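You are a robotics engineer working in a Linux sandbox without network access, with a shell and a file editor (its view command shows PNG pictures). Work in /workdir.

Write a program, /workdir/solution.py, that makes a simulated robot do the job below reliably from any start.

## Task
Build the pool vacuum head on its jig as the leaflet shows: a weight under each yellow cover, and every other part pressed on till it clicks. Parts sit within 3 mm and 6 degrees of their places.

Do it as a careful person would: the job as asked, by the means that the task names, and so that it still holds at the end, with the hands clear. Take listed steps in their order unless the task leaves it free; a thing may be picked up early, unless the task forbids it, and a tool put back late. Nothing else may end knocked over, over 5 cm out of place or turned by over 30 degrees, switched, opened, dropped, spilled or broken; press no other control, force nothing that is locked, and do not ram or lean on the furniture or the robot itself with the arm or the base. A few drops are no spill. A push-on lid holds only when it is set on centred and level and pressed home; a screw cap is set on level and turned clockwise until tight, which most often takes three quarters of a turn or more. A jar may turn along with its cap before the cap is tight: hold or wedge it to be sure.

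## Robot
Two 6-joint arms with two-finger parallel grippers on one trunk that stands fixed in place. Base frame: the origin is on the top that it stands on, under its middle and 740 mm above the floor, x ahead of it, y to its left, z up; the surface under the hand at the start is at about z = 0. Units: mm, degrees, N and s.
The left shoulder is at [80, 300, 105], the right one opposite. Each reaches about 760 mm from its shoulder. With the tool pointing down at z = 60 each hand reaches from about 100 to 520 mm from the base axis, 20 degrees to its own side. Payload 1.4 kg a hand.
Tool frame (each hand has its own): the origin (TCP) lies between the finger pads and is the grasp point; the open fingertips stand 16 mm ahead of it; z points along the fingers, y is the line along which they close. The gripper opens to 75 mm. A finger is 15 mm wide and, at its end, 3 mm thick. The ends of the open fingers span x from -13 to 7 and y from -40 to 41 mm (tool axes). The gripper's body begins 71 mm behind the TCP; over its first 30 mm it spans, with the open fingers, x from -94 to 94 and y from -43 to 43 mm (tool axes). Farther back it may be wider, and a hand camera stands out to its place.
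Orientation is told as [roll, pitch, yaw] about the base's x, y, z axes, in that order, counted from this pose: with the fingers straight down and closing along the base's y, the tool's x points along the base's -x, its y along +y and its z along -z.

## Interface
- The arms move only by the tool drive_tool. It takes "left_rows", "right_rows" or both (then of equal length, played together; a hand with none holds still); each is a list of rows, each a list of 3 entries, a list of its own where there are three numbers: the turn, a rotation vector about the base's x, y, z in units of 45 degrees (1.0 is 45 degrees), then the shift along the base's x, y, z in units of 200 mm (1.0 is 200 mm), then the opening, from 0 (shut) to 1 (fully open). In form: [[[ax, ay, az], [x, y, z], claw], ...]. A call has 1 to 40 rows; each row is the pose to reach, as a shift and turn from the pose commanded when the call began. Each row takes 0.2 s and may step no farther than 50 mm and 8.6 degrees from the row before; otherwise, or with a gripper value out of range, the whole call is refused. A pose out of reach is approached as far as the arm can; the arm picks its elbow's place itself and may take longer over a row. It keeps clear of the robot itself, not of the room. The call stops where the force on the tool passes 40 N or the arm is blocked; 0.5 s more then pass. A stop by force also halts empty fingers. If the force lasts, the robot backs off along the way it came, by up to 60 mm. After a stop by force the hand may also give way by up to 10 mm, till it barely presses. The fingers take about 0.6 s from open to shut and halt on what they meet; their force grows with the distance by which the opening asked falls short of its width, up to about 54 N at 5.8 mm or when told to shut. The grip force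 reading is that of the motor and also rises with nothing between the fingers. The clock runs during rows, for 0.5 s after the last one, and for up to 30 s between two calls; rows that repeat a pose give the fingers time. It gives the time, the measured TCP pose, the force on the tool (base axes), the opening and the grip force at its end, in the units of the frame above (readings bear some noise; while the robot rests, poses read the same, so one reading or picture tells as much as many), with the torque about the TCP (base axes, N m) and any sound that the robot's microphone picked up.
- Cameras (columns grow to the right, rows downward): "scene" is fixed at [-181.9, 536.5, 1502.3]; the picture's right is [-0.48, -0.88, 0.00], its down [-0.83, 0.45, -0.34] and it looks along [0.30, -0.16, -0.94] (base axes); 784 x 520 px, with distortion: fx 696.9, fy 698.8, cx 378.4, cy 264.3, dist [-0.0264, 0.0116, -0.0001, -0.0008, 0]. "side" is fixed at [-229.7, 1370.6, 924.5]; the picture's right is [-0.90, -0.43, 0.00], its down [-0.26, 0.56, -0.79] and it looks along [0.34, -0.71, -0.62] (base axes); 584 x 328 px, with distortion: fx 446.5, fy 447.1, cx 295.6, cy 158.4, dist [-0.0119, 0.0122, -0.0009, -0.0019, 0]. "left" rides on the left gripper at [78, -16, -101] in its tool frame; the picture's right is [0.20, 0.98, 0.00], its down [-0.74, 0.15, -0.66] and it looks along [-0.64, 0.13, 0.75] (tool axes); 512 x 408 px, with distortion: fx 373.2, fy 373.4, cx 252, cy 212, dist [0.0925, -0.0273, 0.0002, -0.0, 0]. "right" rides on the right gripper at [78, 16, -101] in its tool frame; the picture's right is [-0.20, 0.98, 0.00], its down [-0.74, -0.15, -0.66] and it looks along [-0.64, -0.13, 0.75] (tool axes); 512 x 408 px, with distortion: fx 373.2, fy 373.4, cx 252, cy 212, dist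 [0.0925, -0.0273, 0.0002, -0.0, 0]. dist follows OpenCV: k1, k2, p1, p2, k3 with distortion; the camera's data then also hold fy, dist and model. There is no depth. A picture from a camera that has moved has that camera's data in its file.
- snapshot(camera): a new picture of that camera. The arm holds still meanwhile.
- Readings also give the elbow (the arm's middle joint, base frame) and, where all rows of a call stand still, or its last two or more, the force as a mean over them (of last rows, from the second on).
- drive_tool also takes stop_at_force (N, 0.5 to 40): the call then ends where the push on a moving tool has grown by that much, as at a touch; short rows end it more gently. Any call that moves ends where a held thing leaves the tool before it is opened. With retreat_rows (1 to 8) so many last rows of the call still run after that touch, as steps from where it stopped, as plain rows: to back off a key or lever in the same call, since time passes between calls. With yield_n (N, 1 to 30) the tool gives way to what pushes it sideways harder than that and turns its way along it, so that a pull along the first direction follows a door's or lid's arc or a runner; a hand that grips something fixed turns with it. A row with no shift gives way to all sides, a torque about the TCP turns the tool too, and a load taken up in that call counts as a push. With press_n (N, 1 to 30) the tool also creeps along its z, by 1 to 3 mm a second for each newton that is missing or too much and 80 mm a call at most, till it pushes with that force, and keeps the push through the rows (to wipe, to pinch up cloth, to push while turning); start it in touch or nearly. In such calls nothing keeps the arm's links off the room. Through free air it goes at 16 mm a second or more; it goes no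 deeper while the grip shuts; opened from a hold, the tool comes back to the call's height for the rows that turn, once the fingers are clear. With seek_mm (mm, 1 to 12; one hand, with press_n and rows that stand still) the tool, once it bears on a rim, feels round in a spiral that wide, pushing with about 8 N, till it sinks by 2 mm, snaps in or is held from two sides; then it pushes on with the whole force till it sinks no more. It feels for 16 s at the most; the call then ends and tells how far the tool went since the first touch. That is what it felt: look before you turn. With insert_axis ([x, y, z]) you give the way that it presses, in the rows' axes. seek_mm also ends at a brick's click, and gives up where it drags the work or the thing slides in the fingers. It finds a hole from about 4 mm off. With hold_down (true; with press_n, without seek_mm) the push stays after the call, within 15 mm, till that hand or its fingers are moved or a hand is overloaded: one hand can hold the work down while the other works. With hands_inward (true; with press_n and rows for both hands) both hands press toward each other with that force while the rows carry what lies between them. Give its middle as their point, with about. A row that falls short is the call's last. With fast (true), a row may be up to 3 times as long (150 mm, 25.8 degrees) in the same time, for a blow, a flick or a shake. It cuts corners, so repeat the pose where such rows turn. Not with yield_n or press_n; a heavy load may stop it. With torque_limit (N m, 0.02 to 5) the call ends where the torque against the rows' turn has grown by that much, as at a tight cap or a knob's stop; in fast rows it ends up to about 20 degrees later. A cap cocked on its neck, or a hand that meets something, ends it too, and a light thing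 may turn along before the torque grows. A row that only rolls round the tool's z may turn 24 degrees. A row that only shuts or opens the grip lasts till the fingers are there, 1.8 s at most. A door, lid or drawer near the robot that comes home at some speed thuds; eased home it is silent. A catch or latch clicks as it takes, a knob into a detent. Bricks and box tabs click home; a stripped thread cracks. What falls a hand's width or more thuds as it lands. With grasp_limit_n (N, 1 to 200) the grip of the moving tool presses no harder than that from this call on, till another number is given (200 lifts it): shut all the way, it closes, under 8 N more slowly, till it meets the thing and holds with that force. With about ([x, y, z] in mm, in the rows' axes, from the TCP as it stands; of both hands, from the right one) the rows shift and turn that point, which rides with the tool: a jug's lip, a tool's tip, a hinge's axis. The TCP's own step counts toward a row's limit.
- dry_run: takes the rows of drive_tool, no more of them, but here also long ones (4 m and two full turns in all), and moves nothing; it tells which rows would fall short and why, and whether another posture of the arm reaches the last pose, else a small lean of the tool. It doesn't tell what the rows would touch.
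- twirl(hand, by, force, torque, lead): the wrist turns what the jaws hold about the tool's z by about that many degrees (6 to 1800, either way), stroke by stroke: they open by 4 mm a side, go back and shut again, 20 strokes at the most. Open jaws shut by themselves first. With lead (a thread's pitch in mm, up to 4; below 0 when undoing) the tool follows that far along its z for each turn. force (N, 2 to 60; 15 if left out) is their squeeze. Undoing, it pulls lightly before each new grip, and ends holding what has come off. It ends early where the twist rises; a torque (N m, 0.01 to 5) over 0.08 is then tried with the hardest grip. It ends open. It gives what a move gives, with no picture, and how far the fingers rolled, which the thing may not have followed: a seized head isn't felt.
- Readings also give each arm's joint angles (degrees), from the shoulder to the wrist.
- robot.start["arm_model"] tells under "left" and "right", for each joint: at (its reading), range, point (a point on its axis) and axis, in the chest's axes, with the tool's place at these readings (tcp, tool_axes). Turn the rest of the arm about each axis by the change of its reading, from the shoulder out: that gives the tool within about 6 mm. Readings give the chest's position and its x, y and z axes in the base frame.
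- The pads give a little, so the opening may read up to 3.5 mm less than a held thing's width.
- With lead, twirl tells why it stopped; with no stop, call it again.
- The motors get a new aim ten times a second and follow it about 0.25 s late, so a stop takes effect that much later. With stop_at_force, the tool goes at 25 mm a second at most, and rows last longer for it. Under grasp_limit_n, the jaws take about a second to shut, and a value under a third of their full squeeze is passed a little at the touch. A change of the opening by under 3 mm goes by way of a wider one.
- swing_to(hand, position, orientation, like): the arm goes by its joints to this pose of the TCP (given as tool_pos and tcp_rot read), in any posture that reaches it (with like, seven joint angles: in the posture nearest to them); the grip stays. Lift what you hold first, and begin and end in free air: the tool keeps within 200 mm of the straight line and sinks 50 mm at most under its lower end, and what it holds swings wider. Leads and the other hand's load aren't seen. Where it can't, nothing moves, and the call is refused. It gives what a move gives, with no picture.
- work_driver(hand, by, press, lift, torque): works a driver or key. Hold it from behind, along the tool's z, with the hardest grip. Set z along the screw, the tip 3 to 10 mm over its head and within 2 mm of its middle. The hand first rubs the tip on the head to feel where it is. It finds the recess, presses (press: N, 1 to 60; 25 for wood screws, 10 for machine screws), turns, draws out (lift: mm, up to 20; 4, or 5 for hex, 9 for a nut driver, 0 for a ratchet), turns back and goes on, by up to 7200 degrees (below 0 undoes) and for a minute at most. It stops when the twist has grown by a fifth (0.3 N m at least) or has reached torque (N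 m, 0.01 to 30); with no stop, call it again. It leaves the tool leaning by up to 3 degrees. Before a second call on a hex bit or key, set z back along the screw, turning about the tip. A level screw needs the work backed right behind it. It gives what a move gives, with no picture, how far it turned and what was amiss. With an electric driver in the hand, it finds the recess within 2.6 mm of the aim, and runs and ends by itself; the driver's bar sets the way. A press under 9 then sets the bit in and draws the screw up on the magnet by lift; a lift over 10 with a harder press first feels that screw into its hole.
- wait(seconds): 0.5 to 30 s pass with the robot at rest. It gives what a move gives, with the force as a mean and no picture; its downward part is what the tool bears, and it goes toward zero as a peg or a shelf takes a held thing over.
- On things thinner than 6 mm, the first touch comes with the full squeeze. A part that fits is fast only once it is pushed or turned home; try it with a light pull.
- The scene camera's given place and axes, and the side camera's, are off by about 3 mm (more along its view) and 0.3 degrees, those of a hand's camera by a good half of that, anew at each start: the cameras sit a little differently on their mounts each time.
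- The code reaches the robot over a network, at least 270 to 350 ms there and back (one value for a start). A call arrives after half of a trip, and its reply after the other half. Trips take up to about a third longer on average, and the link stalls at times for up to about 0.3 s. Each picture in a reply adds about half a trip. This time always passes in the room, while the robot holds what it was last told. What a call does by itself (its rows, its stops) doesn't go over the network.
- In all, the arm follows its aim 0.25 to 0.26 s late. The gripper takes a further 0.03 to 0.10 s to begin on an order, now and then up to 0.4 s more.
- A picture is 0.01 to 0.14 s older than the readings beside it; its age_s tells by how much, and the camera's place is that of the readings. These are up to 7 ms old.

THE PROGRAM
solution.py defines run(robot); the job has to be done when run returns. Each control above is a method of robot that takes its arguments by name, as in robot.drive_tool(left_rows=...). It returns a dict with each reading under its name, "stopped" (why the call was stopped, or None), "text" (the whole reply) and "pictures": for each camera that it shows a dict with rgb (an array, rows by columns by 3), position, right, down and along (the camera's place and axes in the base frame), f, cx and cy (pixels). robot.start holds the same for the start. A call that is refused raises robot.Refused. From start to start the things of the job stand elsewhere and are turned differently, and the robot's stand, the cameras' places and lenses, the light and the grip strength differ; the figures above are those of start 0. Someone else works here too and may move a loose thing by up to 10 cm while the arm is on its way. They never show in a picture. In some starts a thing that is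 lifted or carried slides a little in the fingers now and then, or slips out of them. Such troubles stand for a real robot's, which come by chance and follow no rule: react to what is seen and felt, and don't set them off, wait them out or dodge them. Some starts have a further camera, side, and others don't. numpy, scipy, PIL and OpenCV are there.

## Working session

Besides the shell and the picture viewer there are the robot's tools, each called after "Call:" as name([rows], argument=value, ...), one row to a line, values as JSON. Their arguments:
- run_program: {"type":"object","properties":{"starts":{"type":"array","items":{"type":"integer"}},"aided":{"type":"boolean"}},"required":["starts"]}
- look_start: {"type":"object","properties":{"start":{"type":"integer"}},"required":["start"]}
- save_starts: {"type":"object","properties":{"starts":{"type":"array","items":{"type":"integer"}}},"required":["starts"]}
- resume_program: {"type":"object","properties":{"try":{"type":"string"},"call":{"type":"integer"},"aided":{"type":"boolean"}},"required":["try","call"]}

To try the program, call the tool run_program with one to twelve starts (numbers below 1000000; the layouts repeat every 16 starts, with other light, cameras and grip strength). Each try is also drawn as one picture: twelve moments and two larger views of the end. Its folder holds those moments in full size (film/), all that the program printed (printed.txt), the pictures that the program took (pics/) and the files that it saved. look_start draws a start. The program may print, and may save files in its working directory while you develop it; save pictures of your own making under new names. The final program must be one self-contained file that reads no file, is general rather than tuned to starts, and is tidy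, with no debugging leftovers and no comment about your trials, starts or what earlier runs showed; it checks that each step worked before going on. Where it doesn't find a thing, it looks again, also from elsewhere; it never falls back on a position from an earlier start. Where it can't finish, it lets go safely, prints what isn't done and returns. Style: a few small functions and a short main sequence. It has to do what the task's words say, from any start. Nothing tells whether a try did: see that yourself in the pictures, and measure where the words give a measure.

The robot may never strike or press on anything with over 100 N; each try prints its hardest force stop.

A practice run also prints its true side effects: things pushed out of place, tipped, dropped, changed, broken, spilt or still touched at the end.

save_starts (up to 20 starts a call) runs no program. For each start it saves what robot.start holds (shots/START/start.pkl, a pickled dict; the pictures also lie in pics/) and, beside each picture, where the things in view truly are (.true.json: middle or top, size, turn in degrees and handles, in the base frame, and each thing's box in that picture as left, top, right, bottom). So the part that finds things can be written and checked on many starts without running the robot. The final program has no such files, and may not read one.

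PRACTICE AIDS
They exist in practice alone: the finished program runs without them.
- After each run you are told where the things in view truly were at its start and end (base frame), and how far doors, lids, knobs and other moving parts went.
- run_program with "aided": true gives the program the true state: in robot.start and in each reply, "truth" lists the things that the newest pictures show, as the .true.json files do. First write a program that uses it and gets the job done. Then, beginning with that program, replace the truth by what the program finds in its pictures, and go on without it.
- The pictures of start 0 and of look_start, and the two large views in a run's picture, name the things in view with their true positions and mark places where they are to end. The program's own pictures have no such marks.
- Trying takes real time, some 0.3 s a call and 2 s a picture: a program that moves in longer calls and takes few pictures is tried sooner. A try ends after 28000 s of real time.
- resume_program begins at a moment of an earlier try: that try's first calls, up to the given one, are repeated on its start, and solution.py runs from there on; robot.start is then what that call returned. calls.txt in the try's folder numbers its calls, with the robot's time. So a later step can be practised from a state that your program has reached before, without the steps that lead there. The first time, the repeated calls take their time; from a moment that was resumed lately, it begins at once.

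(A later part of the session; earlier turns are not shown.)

```bash
cd /workdir; cat src/p1.py src/p2.py src/p3.py
```

```text
"""Builds the pool vacuum head on its jig with the left arm, in the leaflet's order.

The scene camera finds the base plate and the loose parts. The hand camera calibrates the arm
on the plate, guides every grasp and lines each held part up with its seat. Lengths are in mm,
angles in degrees, and poses are 4 x 4 matrices.
"""
import os

os.environ.setdefault('OMP_NUM_THREADS', '1')
os.environ.setdefault('OPENBLAS_NUM_THREADS', '1')

import re
from collections import Counter
from contextlib import suppress
from dataclasses import dataclass
from functools import lru_cache
from itertools import product

import cv2
import numpy as np
from numpy.linalg import inv, norm
from scipy import fft
from scipy.optimize import least_squares
from scipy.spatial import ConvexHull
from scipy.spatial.transform import Rotation


# ---------------------------------------------------------------- poses

def shift(x=0., y=0., z=0.):
    T = np.tile(np.eye(4), np.broadcast(x, y, z).shape + (1, 1))
    T[..., 0, 3], T[..., 1, 3], T[..., 2, 3] = x, y, z
    return T


def turn(x=0., y=0., z=0.):
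    """The pose turned by a rotation vector."""
    vectors = np.stack(np.broadcast_arrays(x, y, z), -1)
    T = np.tile(np.eye(4), vectors.shape[:-1] + (1, 1))
    matrices = Rotation.from_rotvec(vectors.reshape(-1, 3), degrees=True).as_matrix()
    T[..., :3, :3] = matrices.reshape(vectors.shape + (3,))
    return T


def nudge(v):
    return shift(*v[:3]) @ turn(*v[3:])


def twist(T):
    """Shift and rotation vector of a pose; the inverse of nudge."""
    return np.concatenate([T[..., :3, 3], Rotation.from_matrix(T[..., :3, :3]).as_rotvec(degrees=True)], -1)


def apply(T, points):
    return np.asarray(points, float) @ np.swapaxes(T[..., :3, :3], -1, -2) + (T[:3, 3] if T.ndim == 2 else T[..., None, :3, 3])


def unit(v):
    return v / np.maximum(norm(v, axis=-1, keepdims=True), 1e-9)


def apart(A, B):
    return norm(A[..., :3, 3] - B[..., :3, 3], axis=-1)


def angle(A, B):
    return np.degrees(np.arccos(np.clip(((A[..., :3, :3] * B[..., :3, :3]).sum((-1, -2)) - 1) / 2, -1, 1)))


def belief(*spreads):
    """Information matrix of a pose whose twist is known to within these spreads."""
    return np.diag(1 / np.square(spreads, dtype=float))


ORIGIN = np.eye(4)
DOWN = turn(y=180)


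# ---------------------------------------------------------------- shapes

BLUE, WOOD, YELLOW, STEEL, WHITE, DARK, TABLE, METAL, BLACK = range(9)
PAINT = np.array([[65, 135, 215], [175, 135, 85], [215, 180, 35], [112, 115, 120], [225, 222, 215],
                  [84, 87, 93], [148, 150, 148], [180, 180, 185], [55, 55, 55]], float)


def box(*sides):
    """Corners of a box; each side is a length about zero or a (from, to) pair."""
    return np.array(list(product(*[(-s / 2, s / 2) if np.isscalar(s) else s for s in sides])), float)


def lathe(*profile, axis=2, facets=28):
    """Points of a solid of revolution with this (radius, height) profile."""
    around = np.arange(facets) * 2 * np.pi / facets
    return np.roll([[r * np.cos(a), r * np.sin(a), h] for r, h in profile for a in around], axis + 1, 1)


class Hull:
    """A convex solid. Its edges are sampled as (point, direction, normal, normal)."""

    def __init__(self, points):
        hull = ConvexHull(points)
        self.planes = np.unique(hull.equations.round(5), axis=0)
        self.points = points[hull.vertices]
        self.middle = (points.max(0) + points.min(0)) / 2
        self.radius = norm(points - self.middle, axis=1).max()
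        edges = []
        for face, (corners, neighbours) in enumerate(zip(hull.simplices, hull.neighbors)):
            for k, other in enumerate(neighbours):
                n1, n2 = hull.equations[face, :3], hull.equations[other, :3]
                if other > face and n1 @ n2 < .9999:
                    a, b = points[np.delete(corners, k)]
                    count = max(1, int(norm(b - a) / 2))
                    edges += [[a + (b - a) * (i + .5) / count, unit(b - a), n1, n2] for i in range(count)]
        self.edges = np.array(edges)

    def span(self, origin, rays):
        """Where rays enter and leave the solid, and through which faces."""
        slope = rays @ self.planes[:, :3].T
        t = -(self.planes[:, :3] @ origin + self.planes[:, 3]) / np.where(abs(slope) < 1e-9, 1e-9, slope)
        enter, leave = np.where(slope <= -1e-9, t, -1e9), np.where(slope > -1e-9, t, 1e9)
        return enter.max(1), leave.min(1), enter.argmax(1), leave.argmin(1)


class Shape:
    """Painted convex solids, each given as (paint, points, points of a hole, ...)."""

    def __init__(self, *solids):
        self.solids = [(paint, Hull(body), [Hull(h) for h in holes]) for paint, body, *holes in solids]
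        self.edges = np.concatenate([h.edges for _, body, holes in self.solids for h in [body] + holes])
        self.points = np.concatenate([body.points for _, body, _ in self.solids])
        self.radius = norm(self.points, axis=1).max()

    def cast(self, origin, rays, up):
        """Depth, paint and shading of what each ray hits."""
        depth, paints, shades = np.full(len(rays), 1e9), np.full(len(rays), TABLE), np.ones(len(rays))
        for paint, body, holes in self.solids:
            to = body.middle - origin
            near = np.flatnonzero((rays @ to) ** 2 > to @ to - body.radius ** 2)
            if not len(near):
                continue
            t, end, face, _ = body.span(origin, rays[near])
            shade = .72 + .28 * body.planes[face, :3] @ up
            for hole in holes:
                enter, leave, _, face = hole.span(origin, rays[near])
                through = (enter <= t) & (t < leave)
                t, shade = np.where(through, leave, t), np.where(through, .5 - .2 * hole.planes[face, :3] @ up, shade)
            hit = (0 < t) & (t < end) & (t < depth[near])
            depth[near[hit]], paints[near[hit]], shades[near[hit]] = t[hit], paint, shade[hit]
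        return depth, paints, shades


def trace(scene, origin, rays):
    """Depth, colour, paint and index of what rays hit among (shape, pose) pairs."""
    depth, colour = np.full(len(rays), 1e9), np.tile(PAINT[TABLE], (len(rays), 1))
    paints, which = np.full(len(rays), TABLE), np.full(len(rays), -1)
    for index, (shape, X) in enumerate(scene):
        t, paint, shade = shape.cast(apply(inv(X), origin), rays @ X[:3, :3], X[2, :3])
        hit = t < depth
        depth[hit], paints[hit], which[hit] = t[hit], paint[hit], index
        colour[hit] = PAINT[paint[hit]] * shade[hit, None]
    return depth, colour, paints, which


# ---------------------------------------------------------------- the kit, measured from the middle of the plate's top

PLATE_TOP = 25
POCKETS = [(0, y) for y in (-136, -74, 74, 136)]
WINDOWS = [(x, y) for x in (58, -58) for y in (-145, -50, 50, 145)]
RING, YOKE = (-14, 0), (56, 0)


def clips(x, y, inner, height, slot, floor, foot):
    """A pair of forks that take an axle."""
    solids = []
    for side in (-1, 1):
        solids.append(box(2 * slot, (inner, inner + 6), (0, floor)) * [1, side, 1])
        prong = (slot, 0), (slot, height - 1.8), (slot + 1.4, height), (foot - 2.7, height), (foot, 0)
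        solids += [np.array([[a * end, b * side, z] for a, z in prong for b in (inner, inner + 6)]) for end in (-1, 1)]
    return [(BLUE, solid + [x, y, 0]) for solid in solids]


def plate_shape():
    slab = np.concatenate([lathe((12, -4), (12, 0)) + corner for corner in box(156, 336, (0,))])
    holes = [box(37, 16.4, (-4.01, .01)) + [x, y, 0] for x, y in WINDOWS] + [lathe((15.8, -4.01), (15.8, .01)) + [*RING, 0]]
    ring = lathe((23.5, 0), (23.5, 17.3)), lathe((19.5, 15.9), (20.4, 17.31)), lathe((19.5, -.01), (19.5, 15.91))
    rims = [(BLUE, box(62.2, 34.2, (0, 3.4)) + [x, y, 0], box(58.2, 30.2, (-.01, 3.41)) + [x, y, 0]) for x, y in POCKETS]
    forks = [solid for x, y in WINDOWS for solid in clips(x, y, 8, 16.2, 4.1, 5.6, 12.8)]
    return Shape((BLUE, slab, *holes), (BLUE, *[p + [*RING, 0] for p in ring]), *rims, *forks, *clips(*YOKE, 12, 22.2, 4.6, 8.6, 14.7))


PLATE = plate_shape()
JIG = Shape((WOOD, box(204, 396, (-25, -12))),
            *[(WOOD, box(x, y, (-12, 2)) * [a, b, 1])
              for x, y in (((90.5, 101), (90, 120)), ((45, 75), (180.5, 192))) for a in (-1, 1) for b in (-1, 1)])
RACK = Shape((WOOD, box(222, 132, (0, 9))))
NEST = Shape((WOOD, box(54, 66, (0, 8))), (WOOD, box(32, 36, (8, 18))))
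LEAFLET = Shape((WHITE, apply(turn(y=-59), box((0, 297), 420, (0, 2)))))
BESIDE_JIG = (RACK, (70, 326)), (NEST, (164, 196)), (LEAFLET, (220, -30))
WALL = Shape((TABLE, box((415, 500), (-900, 900), (-25, 900))))


@dataclass(eq=False)
class Grip:
    """The tool's pose in a part's frame. A grip that does not suit the seat serves to move the part."""
    pose: np.ndarray
    width: float
    cost: float
    suits_seat: bool = True


@dataclass(eq=False)
class Kind:
    """A kind of part. Its frame is at its middle, turned as it sits on the plate."""
    name: str
    shape: Shape
    seats: list        # (x, y, z) on the plate
    twins: np.ndarray  # turns that leave the part as it was
    rests: list        # (turn, yaws) in which it can lie; the first is the one in which it goes on
    grips: list
    entry: float       # height over its seat from which it can touch the plate
    steady: int = 1    # in how many of its rests it may be put down
    least: float = .45  # likeness under which a find is not believed
    clicks: bool = True

    def height(self, X):
        return -(self.shape.points @ X[2, :3]).min()


def pinch(x, z, tilt, heading=0):
    """The tool coming down on a point, tilted about the line along which it closes, with its tips 5 mm past it."""
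    return turn(z=heading) @ shift(x, 0, z) @ turn(y=tilt) @ DOWN @ shift(z=-11)


def block_grips(length, width, height):
    """The fingertips stay 6 mm above the block's underside. Tilted far back, the camera would not see the seat."""
    levels = {t: 6 - height / 2 + 5 * np.cos(np.radians(t)) + 5.5 * abs(np.sin(np.radians(t))) for t in range(-55, 41, 5)}
    return ([Grip(pinch(x, z, t), width, abs(t) / 8 + abs(x) / 2, t >= -25) for t, z in levels.items() for x in (0, -12, 12)]
            + [Grip(pinch(0, z, t, 90), length, abs(t) / 8 + length ** 3 / 15000, t >= -25) for t, z in levels.items()])


def wheel_grips():
    """A wheel goes on held by its sides, with the fingertips clear of the clips."""
    tread = [Grip(pinch(0, 0, t, 90) @ shift(z=-back), 38, abs(t) / 12 + back, False)
             for t in range(-120, 121, 4) for back in (0, 4) if abs(t) >= 10 * back]
    return [Grip(pinch(0, 15.5, 0), 14, 0)] + tread


def handle_grips():
    """The handle goes on held between its buttons, and tilted so that the hand camera sees its pin."""
    between_buttons = [Grip(pinch(0, 38, t, h), 28, abs(t - 15) / 5 + abs(h - 90) / 5) for t in (10, 15, 20) for h in (65, 78, 90, 102, 115)]
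    on_top = [Grip(pinch(0, 54, t, h), 28, abs(t) / 20, False) for t in range(-60, 61, 10) for h in range(0, 180, 15)]
    below = [Grip(pinch(0, z, side * t, h), 28, 5, False) for z in (15, -15) for h in range(0, 180, 15)
             for side in (-1, 1) for t in range(45, 136, 15)]
    return between_buttons + on_top + below


def both_sides(*profile, facets=28):
    return lathe(*[(r, side * h) for r, h in profile for side in (-1, 1)], axis=1, facets=facets)


HALF, WHOLE = range(0, 180, 15), range(0, 360, 30)
ENDS = turn(z=[0, 180])
WEIGHT = Kind('weight', Shape((STEEL, box(56, 28, 14))),
              [(x, y, 7) for x, y in POCKETS], np.r_[ENDS, ENDS @ turn(x=180)],
              [(ORIGIN, HALF), (turn(x=90), HALF)], block_grips(56, 28, 14), 4, clicks=False)
COVER = Kind('cover', Shape((YELLOW, box(70, 42, 18), box(64, 36, (-9.01, 6)))),
             [(x, y, 9) for x, y in POCKETS], ENDS,
             [(ORIGIN, HALF), (turn(x=180), HALF), (turn(x=90), range(0, 360, 15)), (turn(y=90), range(0, 360, 15))],
             block_grips(70, 42, 18) + [Grip(pinch(0, 0, t), 42, 10, False) for t in (*range(-180, -59, 15), *range(60, 180, 15))], 5, steady=3)
WHEEL = Kind('wheel', Shape((WHITE, both_sides((19.2, 5), (17.2, 7))), (DARK, both_sides((12, 7.1))), (METAL, both_sides((3.5, 14.7), facets=16))),
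             [(x, y, 9) for x, y in WINDOWS], (ENDS[:, None] @ turn(y=np.arange(0, 360, 4))).reshape(-1, 4, 4),
             [(ORIGIN, HALF), (turn(x=60), WHOLE)], wheel_grips(), 12, steady=2)
CUFF = Kind('hose cuff', Shape((WHITE, lathe((19.2, -12.5), (19.2, 33.5)), lathe((15.8, -34), (15.8, 33.51))),
                               (WHITE, lathe((24.2, -17.5), (24.2, -12.5)), lathe((15.8, -34), (15.8, 33.51))),
                               (WHITE, lathe((18.5, -33.5), (18.5, -17.5)), lathe((15.8, -34), (15.8, 33.51)))),
            [(*RING, 36.4)], turn(z=np.arange(0, 360, 10)),
            [(ORIGIN, [0]), (turn(y=96), range(0, 360, 20)), (turn(x=180), [0])],
            [Grip(pinch(0, 14, t), 38, abs(t) / 10, abs(t) < 70) for t in range(-180, 180, 10)], 16, steady=2)
HANDLE = Kind('handle', Shape((DARK, lathe((13.7, -34.2), (14.7, -32.6), (14.7, 62.3), (13, 66.3))), (BLACK, lathe((10.6, 60), (10.6, 66.5))),
                              (DARK, box(19.7, 22.9, (-67.6, -32.5))), (METAL, both_sides((4, 19.8), facets=16) - [0, 0, 55.3]),
                              (WHITE, both_sides((4, 17.2), facets=16) + [0, 0, 39.3])),
              [(*YOKE, 67.8)], ENDS,
              [(ORIGIN, range(0, 180, 30)), (turn(y=90), range(0, 360, 10)), (turn(y=65), range(0, 360, 10))], handle_grips(), 22, steady=2, least=.3)
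KINDS = WEIGHT, COVER, WHEEL, CUFF, HANDLE


@dataclass(eq=False)
class Part:
    kind: Kind
    pose: np.ndarray
    likeness: float = 1
    found: np.ndarray = None  # where a picture first showed it
    measured: bool = False    # by the hand camera
    picture: object = None    # the scene camera's last picture of it


# ---------------------------------------------------------------- a height map of the bench

class Relief:
    CORNER, STEP, SIZE = np.array([-500, -600]), 2, (700, 900)

    def __init__(self, things, ground=None):
        self.heights = np.zeros(self.SIZE, np.float32) if ground is None else ground.heights.copy()
        self.widened = {}
        for shape, X in things:
            for _, body, _ in shape.solids:
                corners = np.stack(self.cells(apply(X, body.points)), -1)
                (x0, y0), (x1, y1) = corners.min(0), corners.max(0) + 1
                points = np.stack(np.meshgrid(range(x0, x1), range(y0, y1), [0], indexing='ij'), -1) * self.STEP + [*self.CORNER, 0]
                sky = apply(X, body.middle) + [0, 0, 1e5]
                rays = unit(points.reshape(-1, 3) - sky)
                enter, leave, _, _ = body.span(apply(inv(X), sky), rays @ X[:3, :3])
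                tops = np.where(enter < leave, sky[2] + enter * rays[:, 2], 0).reshape(x1 - x0, y1 - y0)
                self.heights[x0:x1, y0:y1] = np.maximum(self.heights[x0:x1, y0:y1], tops)

    def cells(self, points):
        cells = np.clip(np.rint((points[..., :2] - self.CORNER) / self.STEP).astype(int), 0, np.subtract(self.SIZE, 1))
        return cells[..., 0], cells[..., 1]

    def at(self, points, radius=0):
        """The greatest height within a radius of each point."""
        if radius not in self.widened:
            cells = int(radius / self.STEP)
            square = cv2.dilate(self.heights, np.ones((3, 3)), iterations=round(.4 * cells))
            self.widened[radius] = cv2.dilate(square, cv2.getStructuringElement(cv2.MORPH_CROSS, (3, 3)), iterations=round(.6 * cells))
        return self.widened[radius][self.cells(points)]


# ---------------------------------------------------------------- cameras, and fitting a shape's edges to a picture

def white_balanced(rgb):
    logs = np.log(rgb[::4, ::4].reshape(-1, 3) + 10)
    casts = logs - logs.mean(1, keepdims=True)
    greys = casts[(np.ptp(casts, axis=1) < .25) & (logs.min(1) > np.log(90)) & (logs.max(1) < np.log(255))]
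    return rgb / np.exp(np.median(np.r_[greys, np.zeros((500, 3), np.float32)], 0))


class Camera:
    """A picture with its lens and pose. Screens are known things in view; blind pixels show nothing of use."""

    def __init__(self, picture):
        self.rgb = white_balanced(picture['rgb'].astype(np.float32))
        self.smooth = cv2.GaussianBlur(self.rgb, (0, 0), .6)
        self.focal = np.array([picture['f'], picture.get('fy', picture['f'])])
        self.centre = np.array([picture['cx'], picture['cy']])
        self.dist = np.array(picture.get('dist', np.zeros(5)), float)
        self.pose = shift(*picture['position'])
        self.pose[:3, :3] = Rotation.from_matrix(np.c_[picture['right'], picture['down'], picture['along']]).as_matrix()
        self.level = np.median(np.log(self.rgb + 10))
        self.screens, self.blind = [], np.zeros(self.rgb.shape[:2], np.uint8)

    @property
    def eye(self):
        return self.pose[:3, 3]

    def project(self, points):
        local = (points - self.eye) @ self.pose[:3, :3]
        x = np.clip(local[..., :2] / np.maximum(local[..., 2:], 1), -1.2, 1.2)
        r2, xy = (x ** 2).sum(-1, keepdims=True), x[..., :1] * x[..., 1:]
        k1, k2, p1, p2, k3 = self.dist
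        x = x * (1 + r2 * (k1 + r2 * (k2 + r2 * k3))) + 2 * xy * [p1, p2] + (r2 + 2 * x ** 2) * [p2, p1]
        return x * self.focal + self.centre

    def colours(self, pixels, image=None):
        image = self.smooth if image is None else image
        return cv2.remap(image, pixels.astype(np.float32), None, cv2.INTER_LINEAR, borderMode=cv2.BORDER_REPLICATE)

    def shows(self, points):
        pixels = self.project(points).round().astype(int)
        inner = np.clip(pixels, 4, np.subtract(self.blind.shape[::-1], 5))
        return (pixels == inner).all(-1) & (self.blind[inner[..., 1], inner[..., 0]] == 0)

    def blind_to(self, points):
        cv2.fillConvexPoly(self.blind, cv2.convexHull(self.project(points).round().astype(np.int32)), 1)


@dataclass
class Edges:
    """Visible edge points of a shape, with the colour step to expect across each."""
    points: np.ndarray
    along: np.ndarray
    steps: np.ndarray
    grey: np.ndarray


def visible_edges(camera, shape, X, others, bold):
    points, vectors = apply(X, shape.edges[:, 0]), shape.edges[:, 1:] @ X[:3, :3].T
    rays = unit(points - camera.eye)
    slope, facing_a, facing_b = (vectors * rays[:, None]).sum(2).T
    sharp = (vectors[:, 1] * vectors[:, 2]).sum(1) < .85
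    keep = np.flatnonzero((sharp | (facing_a * facing_b < 0)) & (abs(slope) < .95) & camera.shows(points))
    rays, distance = rays[keep], norm(points[keep] - camera.eye, axis=1)
    aside = unit(np.cross(rays, vectors[keep, 0])) * 1.2 / camera.focal[0]
    traced = trace([(shape, X), *others, *camera.screens], camera.eye, unit(np.r_[rays + aside, rays - aside]))
    depth, colour, paint, which = [a.reshape(2, len(keep), *a.shape[1:]) for a in traced]
    colour *= np.where(depth > distance + 2.5, .8, 1)[..., None]
    step = colour[0] - colour[1]
    grey = np.isin(paint, (WHITE, STEEL, METAL, TABLE)).all(0)
    step = np.where((grey & (paint[0] != paint[1]))[:, None], np.copysign(30, step[:, :1]), step)
    slack = np.where(sharp[keep], 3, 12) + distance * .012
    good = (depth.min(0) > distance - slack) & ((abs(depth - distance) < slack) & (which == 0)).any(0) & (norm(step, axis=1) > 15)
    if bold:
        good &= (paint != BLUE).any(0)
    return Edges(shape.edges[keep[good], 0], shape.edges[keep[good], 1], unit(step[good]), grey[good])


def seek_edges(camera, edges, X, reach):
    """Looks across each edge point for its step; gives the normals, the offsets found and their weights."""
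    points = apply(X, edges.points)
    pixels = camera.project(points)
    normals = unit(camera.project(points + .1 * unit(np.cross(points - camera.eye, edges.along @ X[:3, :3].T))) - pixels)
    offsets = np.arange(-reach - 2, reach + 3)
    across = pixels[:, None] + offsets[:, None] * normals[:, None]
    profile = sum(camera.colours(across + side * normals[:, None, ::-1] * [1, -1]) for side in (-1.5, 0, 1.5)) / 3
    profile = (profile * edges.steps[:, None]).sum(2)
    rise = profile[:, 2:] - profile[:, :-2]
    rise = np.where(edges.grey[:, None], np.maximum(rise, -.7 * rise), rise)
    before, at, after, offsets = rise[:, :-2], rise[:, 1:-1], rise[:, 2:], offsets[2:-2]
    merit = np.where((at >= before) & (at > after) & (at > 3), np.sqrt(abs(at)) * np.exp(-.8 * (offsets / reach) ** 2), 0)
    best = np.arange(len(points)), merit.argmax(1)
    before, at, after, found = before[best], at[best], after[best], merit[best] > 0
    fine = np.where(found, .5 * (before - after) / np.minimum(before - 2 * at + after, -1e-6), 0)
    return normals, offsets[best[1]] + fine, np.clip(at / 25, 0, 1) * found


def fit(camera, shape, X, prior, others=(), reaches=(8, 5, 3, 2), anchor=None):
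    """Refines the pose X, held to the anchor by the prior; also gives the share of edges that agree."""
    anchor = X if anchor is None else anchor
    for reach in reaches:
        edges = visible_edges(camera, shape, X, others, bold=reach > 4)
        if len(edges.points) < 12:
            return X, 0
        for _ in range(3):
            normals, offsets, weights = seek_edges(camera, edges, X, reach)
            found = camera.project(apply(X, edges.points)) + offsets[:, None] * normals
            for _ in range(3):
                points = apply(X, edges.points)
                error = ((found - camera.project(points)) * normals).sum(1)
                local = (points - camera.eye) @ camera.pose[:3, :3]
                pull = np.c_[normals, -(normals * local[:, :2]).sum(1) / local[:, 2]] * camera.focal[0] / local[:, 2:]
                pull = pull @ camera.pose[:3, :3].T @ X[:3, :3]
                slopes = np.c_[pull, np.radians(np.cross(edges.points, pull))]
                weighted = slopes.T * .3 * weights / (1 + (4 * error / reach) ** 2)
                X = X @ nudge(np.linalg.solve(weighted @ slopes + prior, weighted @ error - prior @ twist(inv(anchor) @ X)))
    _, offsets, weights = seek_edges(camera, edges, X, 2)
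    return X, np.mean(weights * (abs(offsets) < 1.2))
```

```bash
cd /workdir; cat src/p4.py src/p5.py
```

```text
# ---------------------------------------------------------------- finding parts in a picture

GRAIN = 1.6  # mm to a pixel of the patches that are compared


def tints(rgb):
    """Log brightness, warmth, and how yellow and how otherwise coloured each pixel is."""
    red, green, blue = np.moveaxis(np.log(rgb + 10), -1, 0)
    warmth = red - blue
    yellow = np.clip((np.minimum(warmth, warmth - 2.2 * (red - green)) - .45) / .3, 0, 1)
    return (red + green + blue) / 3, warmth, yellow, np.clip((abs(warmth + .04) - .22) / .14, 0, 1) * (1 - yellow)


def contours(rgb):
    """Four channels that tell the direction of edges, with and without their sign, whatever the light."""
    light, warmth, yellow, coloured = tints(rgb)
    light, warmth = [cv2.Sobel(a, -1, 1, 0) / 8 + 1j * cv2.Sobel(a, -1, 0, 1) / 8 for a in (light, warmth / 2)]
    signed = .7 * light / np.hypot(abs(light), .06) * (1 - cv2.dilate(yellow + coloured, np.ones((3, 3))))
    plain = (light ** 2 + warmth ** 2) / (abs(light) ** 2 + abs(warmth) ** 2 + .04 ** 2)
    return np.array([signed.real, signed.imag, plain.real, plain.imag], np.float32)


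def sight_lines(azimuth, elevation, distance, reach):
    """A square of vectors from the eye, across the line of sight."""
    steps = np.arange(-int(reach / GRAIN), int(reach / GRAIN) + 1) * GRAIN
    axes = (turn(z=azimuth) @ turn(y=elevation))[:3, :3].T
    return axes[0] * distance - steps[:, None] * axes[1] - steps[:, None, None] * axes[2]


def tone(rgb, level):
    """How much brighter than the bench each grey pixel is; yellow counts as bright."""
    light, _, yellow, coloured = tints(rgb)
    return np.clip(light - level, -1, .5) * (1 - yellow - coloured) + yellow


def picture_of(shape, X, eye, lines):
    """How a shape would look along these lines, with its contact shadow: the layers that likeness compares."""
    _, colour, _, which = trace([(shape, X)], eye, unit(lines.reshape(-1, 3)))
    inside = (which == 0).reshape(lines.shape[:2]).astype(np.float32)
    rgb = colour.reshape(lines.shape) * (1 - .45 * cv2.GaussianBlur(inside, (0, 0), 3) * (1 - inside))[..., None]
    rgb = cv2.GaussianBlur(rgb.astype(np.float32), (0, 0), .7)
    lines, tones, around = contours(rgb), tone(rgb, tints(PAINT[TABLE])[0]), cv2.dilate(inside, np.ones((5, 5)))
    return np.array([*lines, (lines ** 2).sum(0), around, tones, tones ** 2, cv2.dilate(around, np.ones((7, 7))),
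                     inside / (inside.sum() + 1)], np.float32)


@lru_cache(maxsize=60)
def templates(kind, elevation, distance):
    lines = sight_lines(0, elevation, distance, kind.shape.radius * distance / (distance - kind.shape.radius / 2) + 7)
    eye = -lines[len(lines) // 2, len(lines) // 2]
    poses = [(index, turn(z=yaw) @ rest) for index, (rest, yaws) in enumerate(kind.rests) for yaw in yaws]
    return poses, np.array([picture_of(kind.shape, X, eye, lines) for _, X in poses])


def bearing(camera, point):
    """Azimuth, elevation and distance of the line of sight to a point."""
    line = point - camera.eye
    return np.degrees(np.arctan2(line[1], line[0])), np.degrees(np.arcsin(-unit(line)[2])), norm(line)


def likeness(camera, kind, lines, pictures):
    """How well each picture of a kind matches the camera's at each place along these lines; 1 is perfect."""
    distance = norm(lines, axis=2).min()
    blur = .4 * GRAIN * camera.focal[0] / distance
    rgb = camera.colours(camera.project(camera.eye + lines), cv2.GaussianBlur(camera.rgb, (0, 0), blur) if blur > .5 else camera.rgb)
    clear = trace(camera.screens, camera.eye, unit(lines.reshape(-1, 3)))[0].reshape(rgb.shape[:2]) > distance + 30
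    seen = cv2.erode((clear & camera.shows(camera.eye + lines)).astype(np.float32), np.ones((3, 3)))
    light, _, yellow, coloured = tints(rgb)
    bench = light[(seen > 0) & (yellow + coloured < .1)]
    level = np.median(np.r_[bench, np.full(max(1, light.size // 2 - len(bench)), camera.level)])
    found, tones = contours(cv2.GaussianBlur(rgb, (0, 0), .5)) * seen, tone(rgb, level) * seen
    wrong = cv2.erode(1 - yellow if kind is COVER else yellow + coloured, np.ones((4, 4))) * seen
    layers = np.array([*found, seen, (found ** 2).sum(0), tones, seen, tones ** 2, wrong], np.float32)
    size, places = [fft.next_fast_len(len(lines), True)] * 2, len(lines) - pictures.shape[-1] + 1
    products = fft.rfft2(layers, size) * fft.rfft2(pictures, size).conj()
    sums = fft.irfft2(np.array([products[:, :4].sum(1), *products[:, 4:].swapaxes(0, 1)]), size)[..., :places, :places]
    shared, expected, present, shared_tone, expected_tone, present_tone, miscoloured = sums
    least, least_tone = .7 * pictures[:, [4, 7]].sum((2, 3)).T[..., None, None]
    expected = np.maximum(expected, least)
    outline = shared / np.sqrt(expected * np.maximum(present, expected))
    return .6 * outline + .8 * shared_tone / (np.maximum(expected_tone, least_tone) + present_tone) - .8 * miscoloured


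def search(camera, kind, point, reach, ground):
    """(likeness, pose) of the best place near a point for each way the kind can lie, best first."""
    azimuth, elevation, distance = bearing(camera, point)
    poses, pictures = templates(kind, 8 * round(elevation / 8), min(1.3 ** round(np.log(distance) / np.log(1.3)), 1000))
    margin = pictures.shape[-1] // 2
    lines = sight_lines(azimuth, elevation, distance, reach + margin * GRAIN)
    found = []
    for (rest, X), scores in zip(poses, likeness(camera, kind, lines, pictures)):
        row, column = np.unravel_index(scores.argmax(), scores.shape)
        line, spot, X = lines[row + margin, column + margin], point, turn(z=azimuth) @ X
        corners = apply(X, kind.shape.points)
        foot = corners[corners[:, 2] < corners[:, 2].min() + 3].mean(0)
        for _ in range(2):
            spot = camera.eye + line * (ground.at(spot + foot) + kind.height(X) - camera.eye[2]) / min(line[2], -1)
        found.append((scores.max() - .05 * bool(rest), shift(*spot) @ X))
    return sorted(found, key=lambda item: -item[0])


def top_view(camera, plate, z, step=4):
    """Points of the bench on a level grid, their colours and which of them are seen."""
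    x, y = np.meshgrid(np.arange(-30, plate[0, 3] + 375, step), np.arange(-230, plate[1, 3] + 570, step), indexing='ij')
    points = np.dstack([x, y, np.full(x.shape, z)])
    return points, camera.colours(camera.project(points)), camera.shows(points)


def change(before, camera, points):
    """How much two pictures differ at each point of a grid, and where both show it."""
    old, new = (np.log(one.colours(one.project(points)) + 10) - one.level for one in (before, camera))
    seen = before.shows(points) & camera.shows(points)
    return abs(new - old).mean(-1) * seen, seen


def changed(before, camera, part):
    """Whether two pictures differ at a part's place; None where they do not both show it."""
    differences, seen = change(before, camera, apply(part.pose, np.r_[part.kind.shape.points, part.kind.shape.points / 2])[None])
    return differences.sum() > .06 * seen.sum() if seen.mean() > .4 else None


def spots(camera, plate, before):
    """(point, kinds) of whatever stands out as yellow, bright or dark, or is new since an earlier picture."""
    points, rgb, seen = top_view(camera, plate, 15)
    light, _, yellow, coloured = tints(rgb)
    grey = ((1 - yellow - coloured) * seen).astype(np.float32)
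    usual = np.median(np.r_[light[grey > .9], camera.level])
    level = usual + cv2.GaussianBlur((light - usual).clip(-.3, .3) * grey, (0, 0), 14) / (cv2.GaussianBlur(grey, (0, 0), 14) + .05)
    contrast = (light - level) * grey
    novelty, _ = change(before or camera, camera, points)
    for evidence, size, least, kinds in ((yellow * seen, 3, .3, [COVER]), (contrast, 1.5, .07, [WHEEL, CUFF]),
                                         (-contrast, 2, .09, [WEIGHT]), (-contrast, 2.5, .2, [HANDLE]), (novelty, 3, .1, KINDS)):
        evidence = cv2.GaussianBlur(np.maximum(evidence, 0).astype(np.float32), (0, 0), size)
        peaks = (evidence >= cv2.dilate(evidence, np.ones((11, 11)))) & (evidence > least)
        yield from ((point, kinds) for point in points[peaks])


def detect(camera, plate, ground, kinds, before):
    """Everything in the picture that could be a part of these kinds; the likelier if an earlier picture lacks it."""
    for point, likely in spots(camera, plate, before):
        for kind in likely:
            if kind in kinds:
                score, X = search(camera, kind, point, .8 * kind.shape.radius + 6, ground)[0]
                part = Part(kind, X, score, found=X, picture=before and camera)
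                if before and score > .35 and changed(before, camera, part):
                    part.likeness += .2
                yield part


def overlap(camera, a, b):
    """Whether either part covers the other's middle in the picture."""
    return any(cv2.pointPolygonTest(cv2.convexHull(camera.project(apply(one.pose, one.kind.shape.points)).astype(np.float32)),
                                    camera.project(other.pose[:3, 3]).tolist(), False) >= 0 for one, other in ((a, b), (b, a)))


def find_plate(camera, guess, reach):
    """Places the plate by its blue outline, within a reach of a guess, and then by its edges."""
    steps = np.arange(-reach - 210, reach + 210, 3) + 1.5
    grid = np.stack(np.meshgrid(steps, steps, [0], indexing='ij'), -1)[:, :, 0]
    inner = grid[reach // 3:-reach // 3, reach // 3:-reach // 3]
    outline = ((abs(inner) < [90, 180, 1]).all(2) & (norm(inner[:, :, None, :2] - np.array([*WINDOWS, RING]), axis=3).min(2) > 12))
    best = []
    for yaw in range(-15, 16, 2):
        points = apply(guess @ turn(z=yaw), grid)
        blue = ((tints(camera.colours(camera.project(points)))[1] < -.4) - .5) * camera.shows(points)
        scores = cv2.matchTemplate(blue.astype(np.float32), outline.astype(np.float32) - .5, cv2.TM_CCORR)
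        offset = np.multiply(np.unravel_index(scores.argmax(), scores.shape), 3) - reach
        best.append((scores.max(), guess @ turn(z=yaw) @ shift(*offset)))
    return max(best, key=lambda item: item[0])[1]


def find_flat(camera, shape, guess):
    """Places something that lies on the table near a guess."""
    fits = [fit(camera, shape, guess @ shift(x, y), belief(20, 20, .1, .1, .1, 4), reaches=(10, 6, 4, 3, 2))
            for x, y in product((0, -18, 18), repeat=2)]
    return max(fits, key=lambda found: found[1] - apart(found[0], guess) / 500)[0]


# ---------------------------------------------------------------- the arm

BASE = shift(60, 300, 105)
LIMITS = np.array([[-148, -88, 27, -88, 2, -118], [173, 118, 175, 88, 178, 118]])
FLANGE = shift(-44, 0, -166.3) @ DOWN
MOUNT = nudge([77.7, -16.2, -100.8, -34.3, -27.97, 74.69])
MASSES = (1.47, [0, 0, 132]), (.98, [125, 0, 51]), (.47, [5, 0, -44]), (.4, [5, 0, -5]), (.7, [-7, 0, -75])
GIVE = .05, .06, .6, .6  # degrees that joints two to five bend under 1 N m


class Setback(Exception):
    """A step that did not work, and may be tried again."""


def links(q):
    """Frames of the upper arm, forearm, wrist, knuckle, hand and tool at these joint angles."""
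    q = np.moveaxis(q, -1, 0)
    upper = BASE @ turn(z=-q[0]) @ shift(x=20) @ turn(y=q[1])
    fore = upper @ shift(z=264) @ turn(y=q[2] - 90)
    wrist = fore @ shift(245, 0, 60) @ turn(y=q[3] - 90)
    knuckle = wrist @ shift(z=-74) @ turn(x=q[4] - 90)
    hand = knuckle @ turn(z=q[5])
    return upper, fore, wrist, knuckle, hand, hand @ FLANGE


def forward(q):
    return links(q)[-1]


def inverse(T):
    """Joint angles for a tool pose. Out of reach, the arm comes out stretched toward it."""
    hand = inv(BASE) @ T @ inv(FLANGE)
    x, y, z = np.moveaxis(hand[..., :3, 3], -1, 0)
    azimuth = np.arctan2(y, x)
    R = turn(z=-np.degrees(azimuth)) @ hand
    pitch = np.arctan2(R[..., 0, 2], R[..., 2, 2])
    out, up = np.hypot(x, y) - 20 + 74 * np.sin(pitch), z + 74 * np.cos(pitch)
    upper, fore = 264, np.hypot(245, 60)
    bend = np.arccos(np.clip((out ** 2 + up ** 2 - upper ** 2 - fore ** 2) / (2 * upper * fore), -1, .9984))
    shoulder = np.arctan2(out, up) - np.arctan2(fore * np.sin(bend), upper + fore * np.cos(bend))
    elbow = bend + np.arctan2(60, 245)
    return np.degrees(np.stack([-azimuth, shoulder, elbow, pitch - shoulder - elbow + np.pi,
                                np.arccos(np.clip(R[..., 1, 2], -1, 1)), np.arctan2(R[..., 1, 0], R[..., 1, 1])], -1))


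def leeway(q):
    return np.minimum(q - LIMITS[0], LIMITS[1] - q).min(-1)


def within_limits(q, elbow=LIMITS[0, 2] + 2):
    """The nearest posture that is allowed. The elbow stays bent: a straight arm sways and misreads forces."""
    q = q + np.multiply.outer(np.maximum(elbow - q[..., 2], 0), [0, -.49, 1, -.51, 0, 0])
    return np.clip(q, LIMITS[0] + 2, LIMITS[1] - 2)


def sag(q):
    """How far the joints bend under the arm's weight, unseen by the motors."""
    frames, bends = links(q), np.zeros(q.shape)
    for joint, give in enumerate(GIVE):
        frame = frames[joint]
        moment = sum(mass * ((link @ [*at, 1])[..., :3] - frame[..., :3, 3]) for link, (mass, at) in zip(frames[joint:], MASSES[joint:]))
        bends[..., joint + 1] = give * 9.81e-3 * np.cross(moment, frame[..., :3, 0 if joint == 3 else 1])[..., 2]
    return bends


def between(postures, step):
    """Postures along straight joint moves, no more than a step apart."""
    return np.concatenate([np.linspace(a, b, int(abs(b - a).max() / step) + 2)[1:] for a, b in zip(postures, postures[1:])])


class Calibration:
    """Errors of the arm's stand (6), of its joints (5) and of the hand camera's mount (6)."""
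    USUAL = np.array([0, 0, 0, 0, .7, 0, 0, 0, -2.4, 0, 0, 0, 0, 0, 0, 0, 0])
    SPREAD = np.array([10, 10, 2, .5, .5, 2, .5, .5, 1.5, 2, 2, 1.3, 1.3, 1.3, .15, .15, .15])

    def __init__(self, errors=USUAL):
        self.stand = BASE @ nudge(errors[:6]) @ inv(BASE)
        self.offsets = np.r_[0, errors[6:11]]
        self.mount = nudge(errors[11:]) @ MOUNT

    def tool(self, q):
        return self.stand @ forward(q + self.offsets + sag(q))

    def joints(self, T):
        q = inverse(inv(self.stand) @ T)
        return q - self.offsets - sag(q)

    @classmethod
    def solve(cls, sights):
        """From pairs of joint readings and the camera's true pose."""
        joints, cameras = map(np.array, zip(*sights))

        def misfit(errors):
            trial = cls(errors)
            misses = twist(inv(trial.tool(joints)) @ cameras @ inv(trial.mount)) / [.5, .5, .5, .18, .18, .18]
            return np.r_[misses.ravel(), (errors - cls.USUAL) / cls.SPREAD]
        return cls(least_squares(misfit, cls.USUAL, loss='soft_l1').x)


FINGER = np.array([box(x, y, (z,)) for x, y, z in (((-1.8, 5.5), (0, 3.3), 16), ((-16.7, 7.2), (0, 4.2), 0),
                                                  ((-37.8, 8.1), (1.3, 10.4), -24), ((-62.7, 6.5), (3, 23.3), -50))])
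FINGER_DOTS = np.concatenate([np.linspace(a, b, 3, endpoint=False) for a, b in zip(FINGER, FINGER[1:])])
FINGER_DOTS = np.concatenate([FINGER_DOTS, (FINGER_DOTS[:, :2] + FINGER_DOTS[:, 2:]) / 2], 1).reshape(-1, 3)
HAND_DOTS = np.r_[list(product(range(-95, 1, 19), range(-45, 46, 18), (-58, -100))),
                  lathe((30, -130), (30, -165), (30, -195), facets=8) - [44, 0, 0],
                  apply(MOUNT, box(26, 26, (-25, 1))), [[20, -8, -90], [40, -12, -90]]]
LINK_DOTS = np.linspace([0, 0, 140], [0, 0, 264], 3), np.linspace([40, 0, 60], [245, 0, 60], 5), np.array([[0, 0, -40], [0, 0, -74]])
ROBOT = Shape((BLACK, lathe((60, 0), (60, 60), (40, 150))), (BLACK, lathe((35, 0), (35, 700))), (BLACK, box((-20, 480), (-400, -245), (0, 450))),
              (BLACK, box(78, 202, (0, 8)) + [60, -300, 0]), (BLACK, box(78, 202, (0, 8)) + [60, 300, 0]),
              (BLACK, lathe((48, 0), (52, 140)) + [60, 300, 0]))


@lru_cache(maxsize=None)
def fingers(gap):
    return Shape(*[(BLACK, (np.r_[a, b] + [0, gap / 2, 0]) * [1, side, 1]) for side in (1, -1) for a, b in zip(FINGER, FINGER[1:])])


class Arm:
    """The left arm. Its reading and command are poses as the motors know them; tool is the true pose."""

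    def __init__(self, robot):
        self.robot, self.calibration = robot, Calibration()
        self.note(robot.start)
        self.command, self.lead = self.reading, np.zeros(3)
        self.opening, self.held, self.held_width, self.clicked = 75, None, 0, False

    def note(self, reply):
        roll, pitch, yaw = reply['left_tcp_rot']
        self.reading = shift(*reply['left_tool_pos']) @ turn(z=yaw) @ turn(y=pitch) @ turn(x=roll) @ DOWN
        self.gap = reply['left_finger_gap']

    @property
    def joints(self):
        return inverse(self.reading)

    @property
    def tool(self):
        return self.calibration.tool(self.joints)

    def steps_to(self, poses):
        return np.c_[twist(poses @ inv(self.command))[:, 3:], (poses - self.command)[:, :3, 3]]

    def play(self, poses):
        """One call of the drive. A stop, a row that falls short or a lost part is a setback."""
        rows = [[(step[:3] / 45).tolist(), (step[3:] / 200).tolist(), self.opening / 75] for step in self.steps_to(np.array(poses))]
        try:
            reply = self.robot.drive_tool(left_rows=rows)
        except self.robot.Refused as why:
            raise Setback(why) from why
        self.note(reply)
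        for sound in re.findall('snap|pop', str(reply.get('heard'))):
            self.clicked = sound == 'snap'
        short = any('out of reach' in key for key in reply)
        self.command = self.reading if reply['stopped'] or short else poses[-1]
        trouble = reply['stopped'] or (short and apart(self.reading, poses[-1]) > 10 and 'the arm falls short')
        if self.held and self.gap < self.held_width - 6:
            self.held, trouble = None, f'the {self.held.kind.name} slipped out'
        if trouble:
            raise Setback(trouble)

    def follow(self, postures):
        """Joint moves from posture to posture."""
        self.lead = np.zeros(3)
        path = forward(between([inverse(self.command), *postures], .25))
        while len(path):
            steps = self.steps_to(path)
            moves = np.diff(steps, axis=0, prepend=0)
            rows = np.cumsum(np.maximum(norm(moves[:, :3], axis=1) / 7.5, norm(moves[:, 3:], axis=1) / 42).clip(.025))
            count = np.argmax(np.r_[(rows > 38) | (norm(steps[:, :3], axis=1) > 160), True])
            marks = rows[count - 1] - np.r_[np.linspace(rows[count - 1], 0, int(rows[count - 1]) + 2)[1:-1], .2].clip(0, rows[count - 1])
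            self.play(path[[*np.searchsorted(rows, marks), count - 1]])
            path = path[count:]

    def move(self, T, stride=12):
        """Straight to a true pose; gives what the readings show to be missing."""
        aim = forward(within_limits(self.calibration.joints(T)))
        step = self.steps_to(forward(within_limits(inverse(shift(*self.lead) @ aim[None]))))[0]
        count = int(max(norm(step[:3]) / 5, norm(step[3:]) / stride)) + 1
        self.play([shift(*step[3:] * k / count) @ self.command @ turn(*self.command[:3, :3].T @ step[:3] * k / count)
                   for k in range(1, count + 1)])
        return (aim - self.reading)[:3, 3]

    def settle(self, T, tolerance=.7):
        """Moves to a pose, and lets the command lead by as much as the soft joints trail."""
        for _ in range(5):
            miss = self.move(T)
            if norm(miss * [1, 1, .6]) < tolerance:
                break
            self.lead = np.clip(self.lead + .7 * miss, -5, 5)
        return miss

    def set_jaws(self, opening):
        self.opening = float(min(opening, 75))
        self.play([self.command])

    def look(self):
        """The hand camera's picture, once the hand has come to rest."""
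        for _ in range(3):
            camera = Camera(self.robot.snapshot(camera='left')['pictures']['left'])
            before, self.reading = self.reading, camera.pose @ inv(MOUNT)
            if apart(before, self.reading) < 1.5 and angle(before, self.reading) < .5:
                break
        camera.pose = self.tool @ self.calibration.mount
        camera.screens = [(fingers(round(self.gap)), self.tool)]
        camera.blind[360:] = 1
        return camera

    def look_from(self, name):
        """A fixed camera's picture, blind to the robot."""
        camera = Camera(self.robot.snapshot(camera=name)['pictures'][name])
        for _, body, _ in ROBOT.solids:
            camera.blind_to(np.concatenate(body.points + box(8, 8, (0,))[:, None]))
        frames = links(self.joints)
        for frame, dots in zip(frames, (np.r_[LINK_DOTS[0], [[0, 0, 0]]], *LINK_DOTS[1:])):
            camera.blind_to(apply(frame, np.concatenate(dots + box(84, 84, 84)[:, None])))
        camera.blind_to(apply(frames[-1], np.r_[HAND_DOTS, fingers(75).points]))
        return camera

    def clearance(self, q, opening, relief, margin):
        """How far the arm and its load pass over a relief that is widened by a margin."""
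        frames, tool = links(q), self.calibration.tool(q)
        finger = FINGER_DOTS + np.multiply.outer(opening, [[0, .5, 0]])
        hand = apply(tool, HAND_DOTS)
        groups = [(apply(tool, np.concatenate([finger, finger * [1, -1, 1]], -2)), 2, .5), (hand, 12, 3),
                  *[(apply(frame, dots), 40, 38) for frame, dots in zip(frames, LINK_DOTS)]]
        if self.held and margin > 0:
            groups.append((apply(tool @ self.held.pose, self.held.kind.shape.points), 2, 0))
        heights = [(dots[..., 2] - relief.at(dots, radius + margin)).min(-1) - below for dots, radius, below in groups]
        beside = apply(inv(frames[0]), hand)
        beside[..., 2] -= np.clip(beside[..., 2], 0, 264)
        return np.min([*heights, norm(beside, axis=-1).min(-1) - 45], 0)
```

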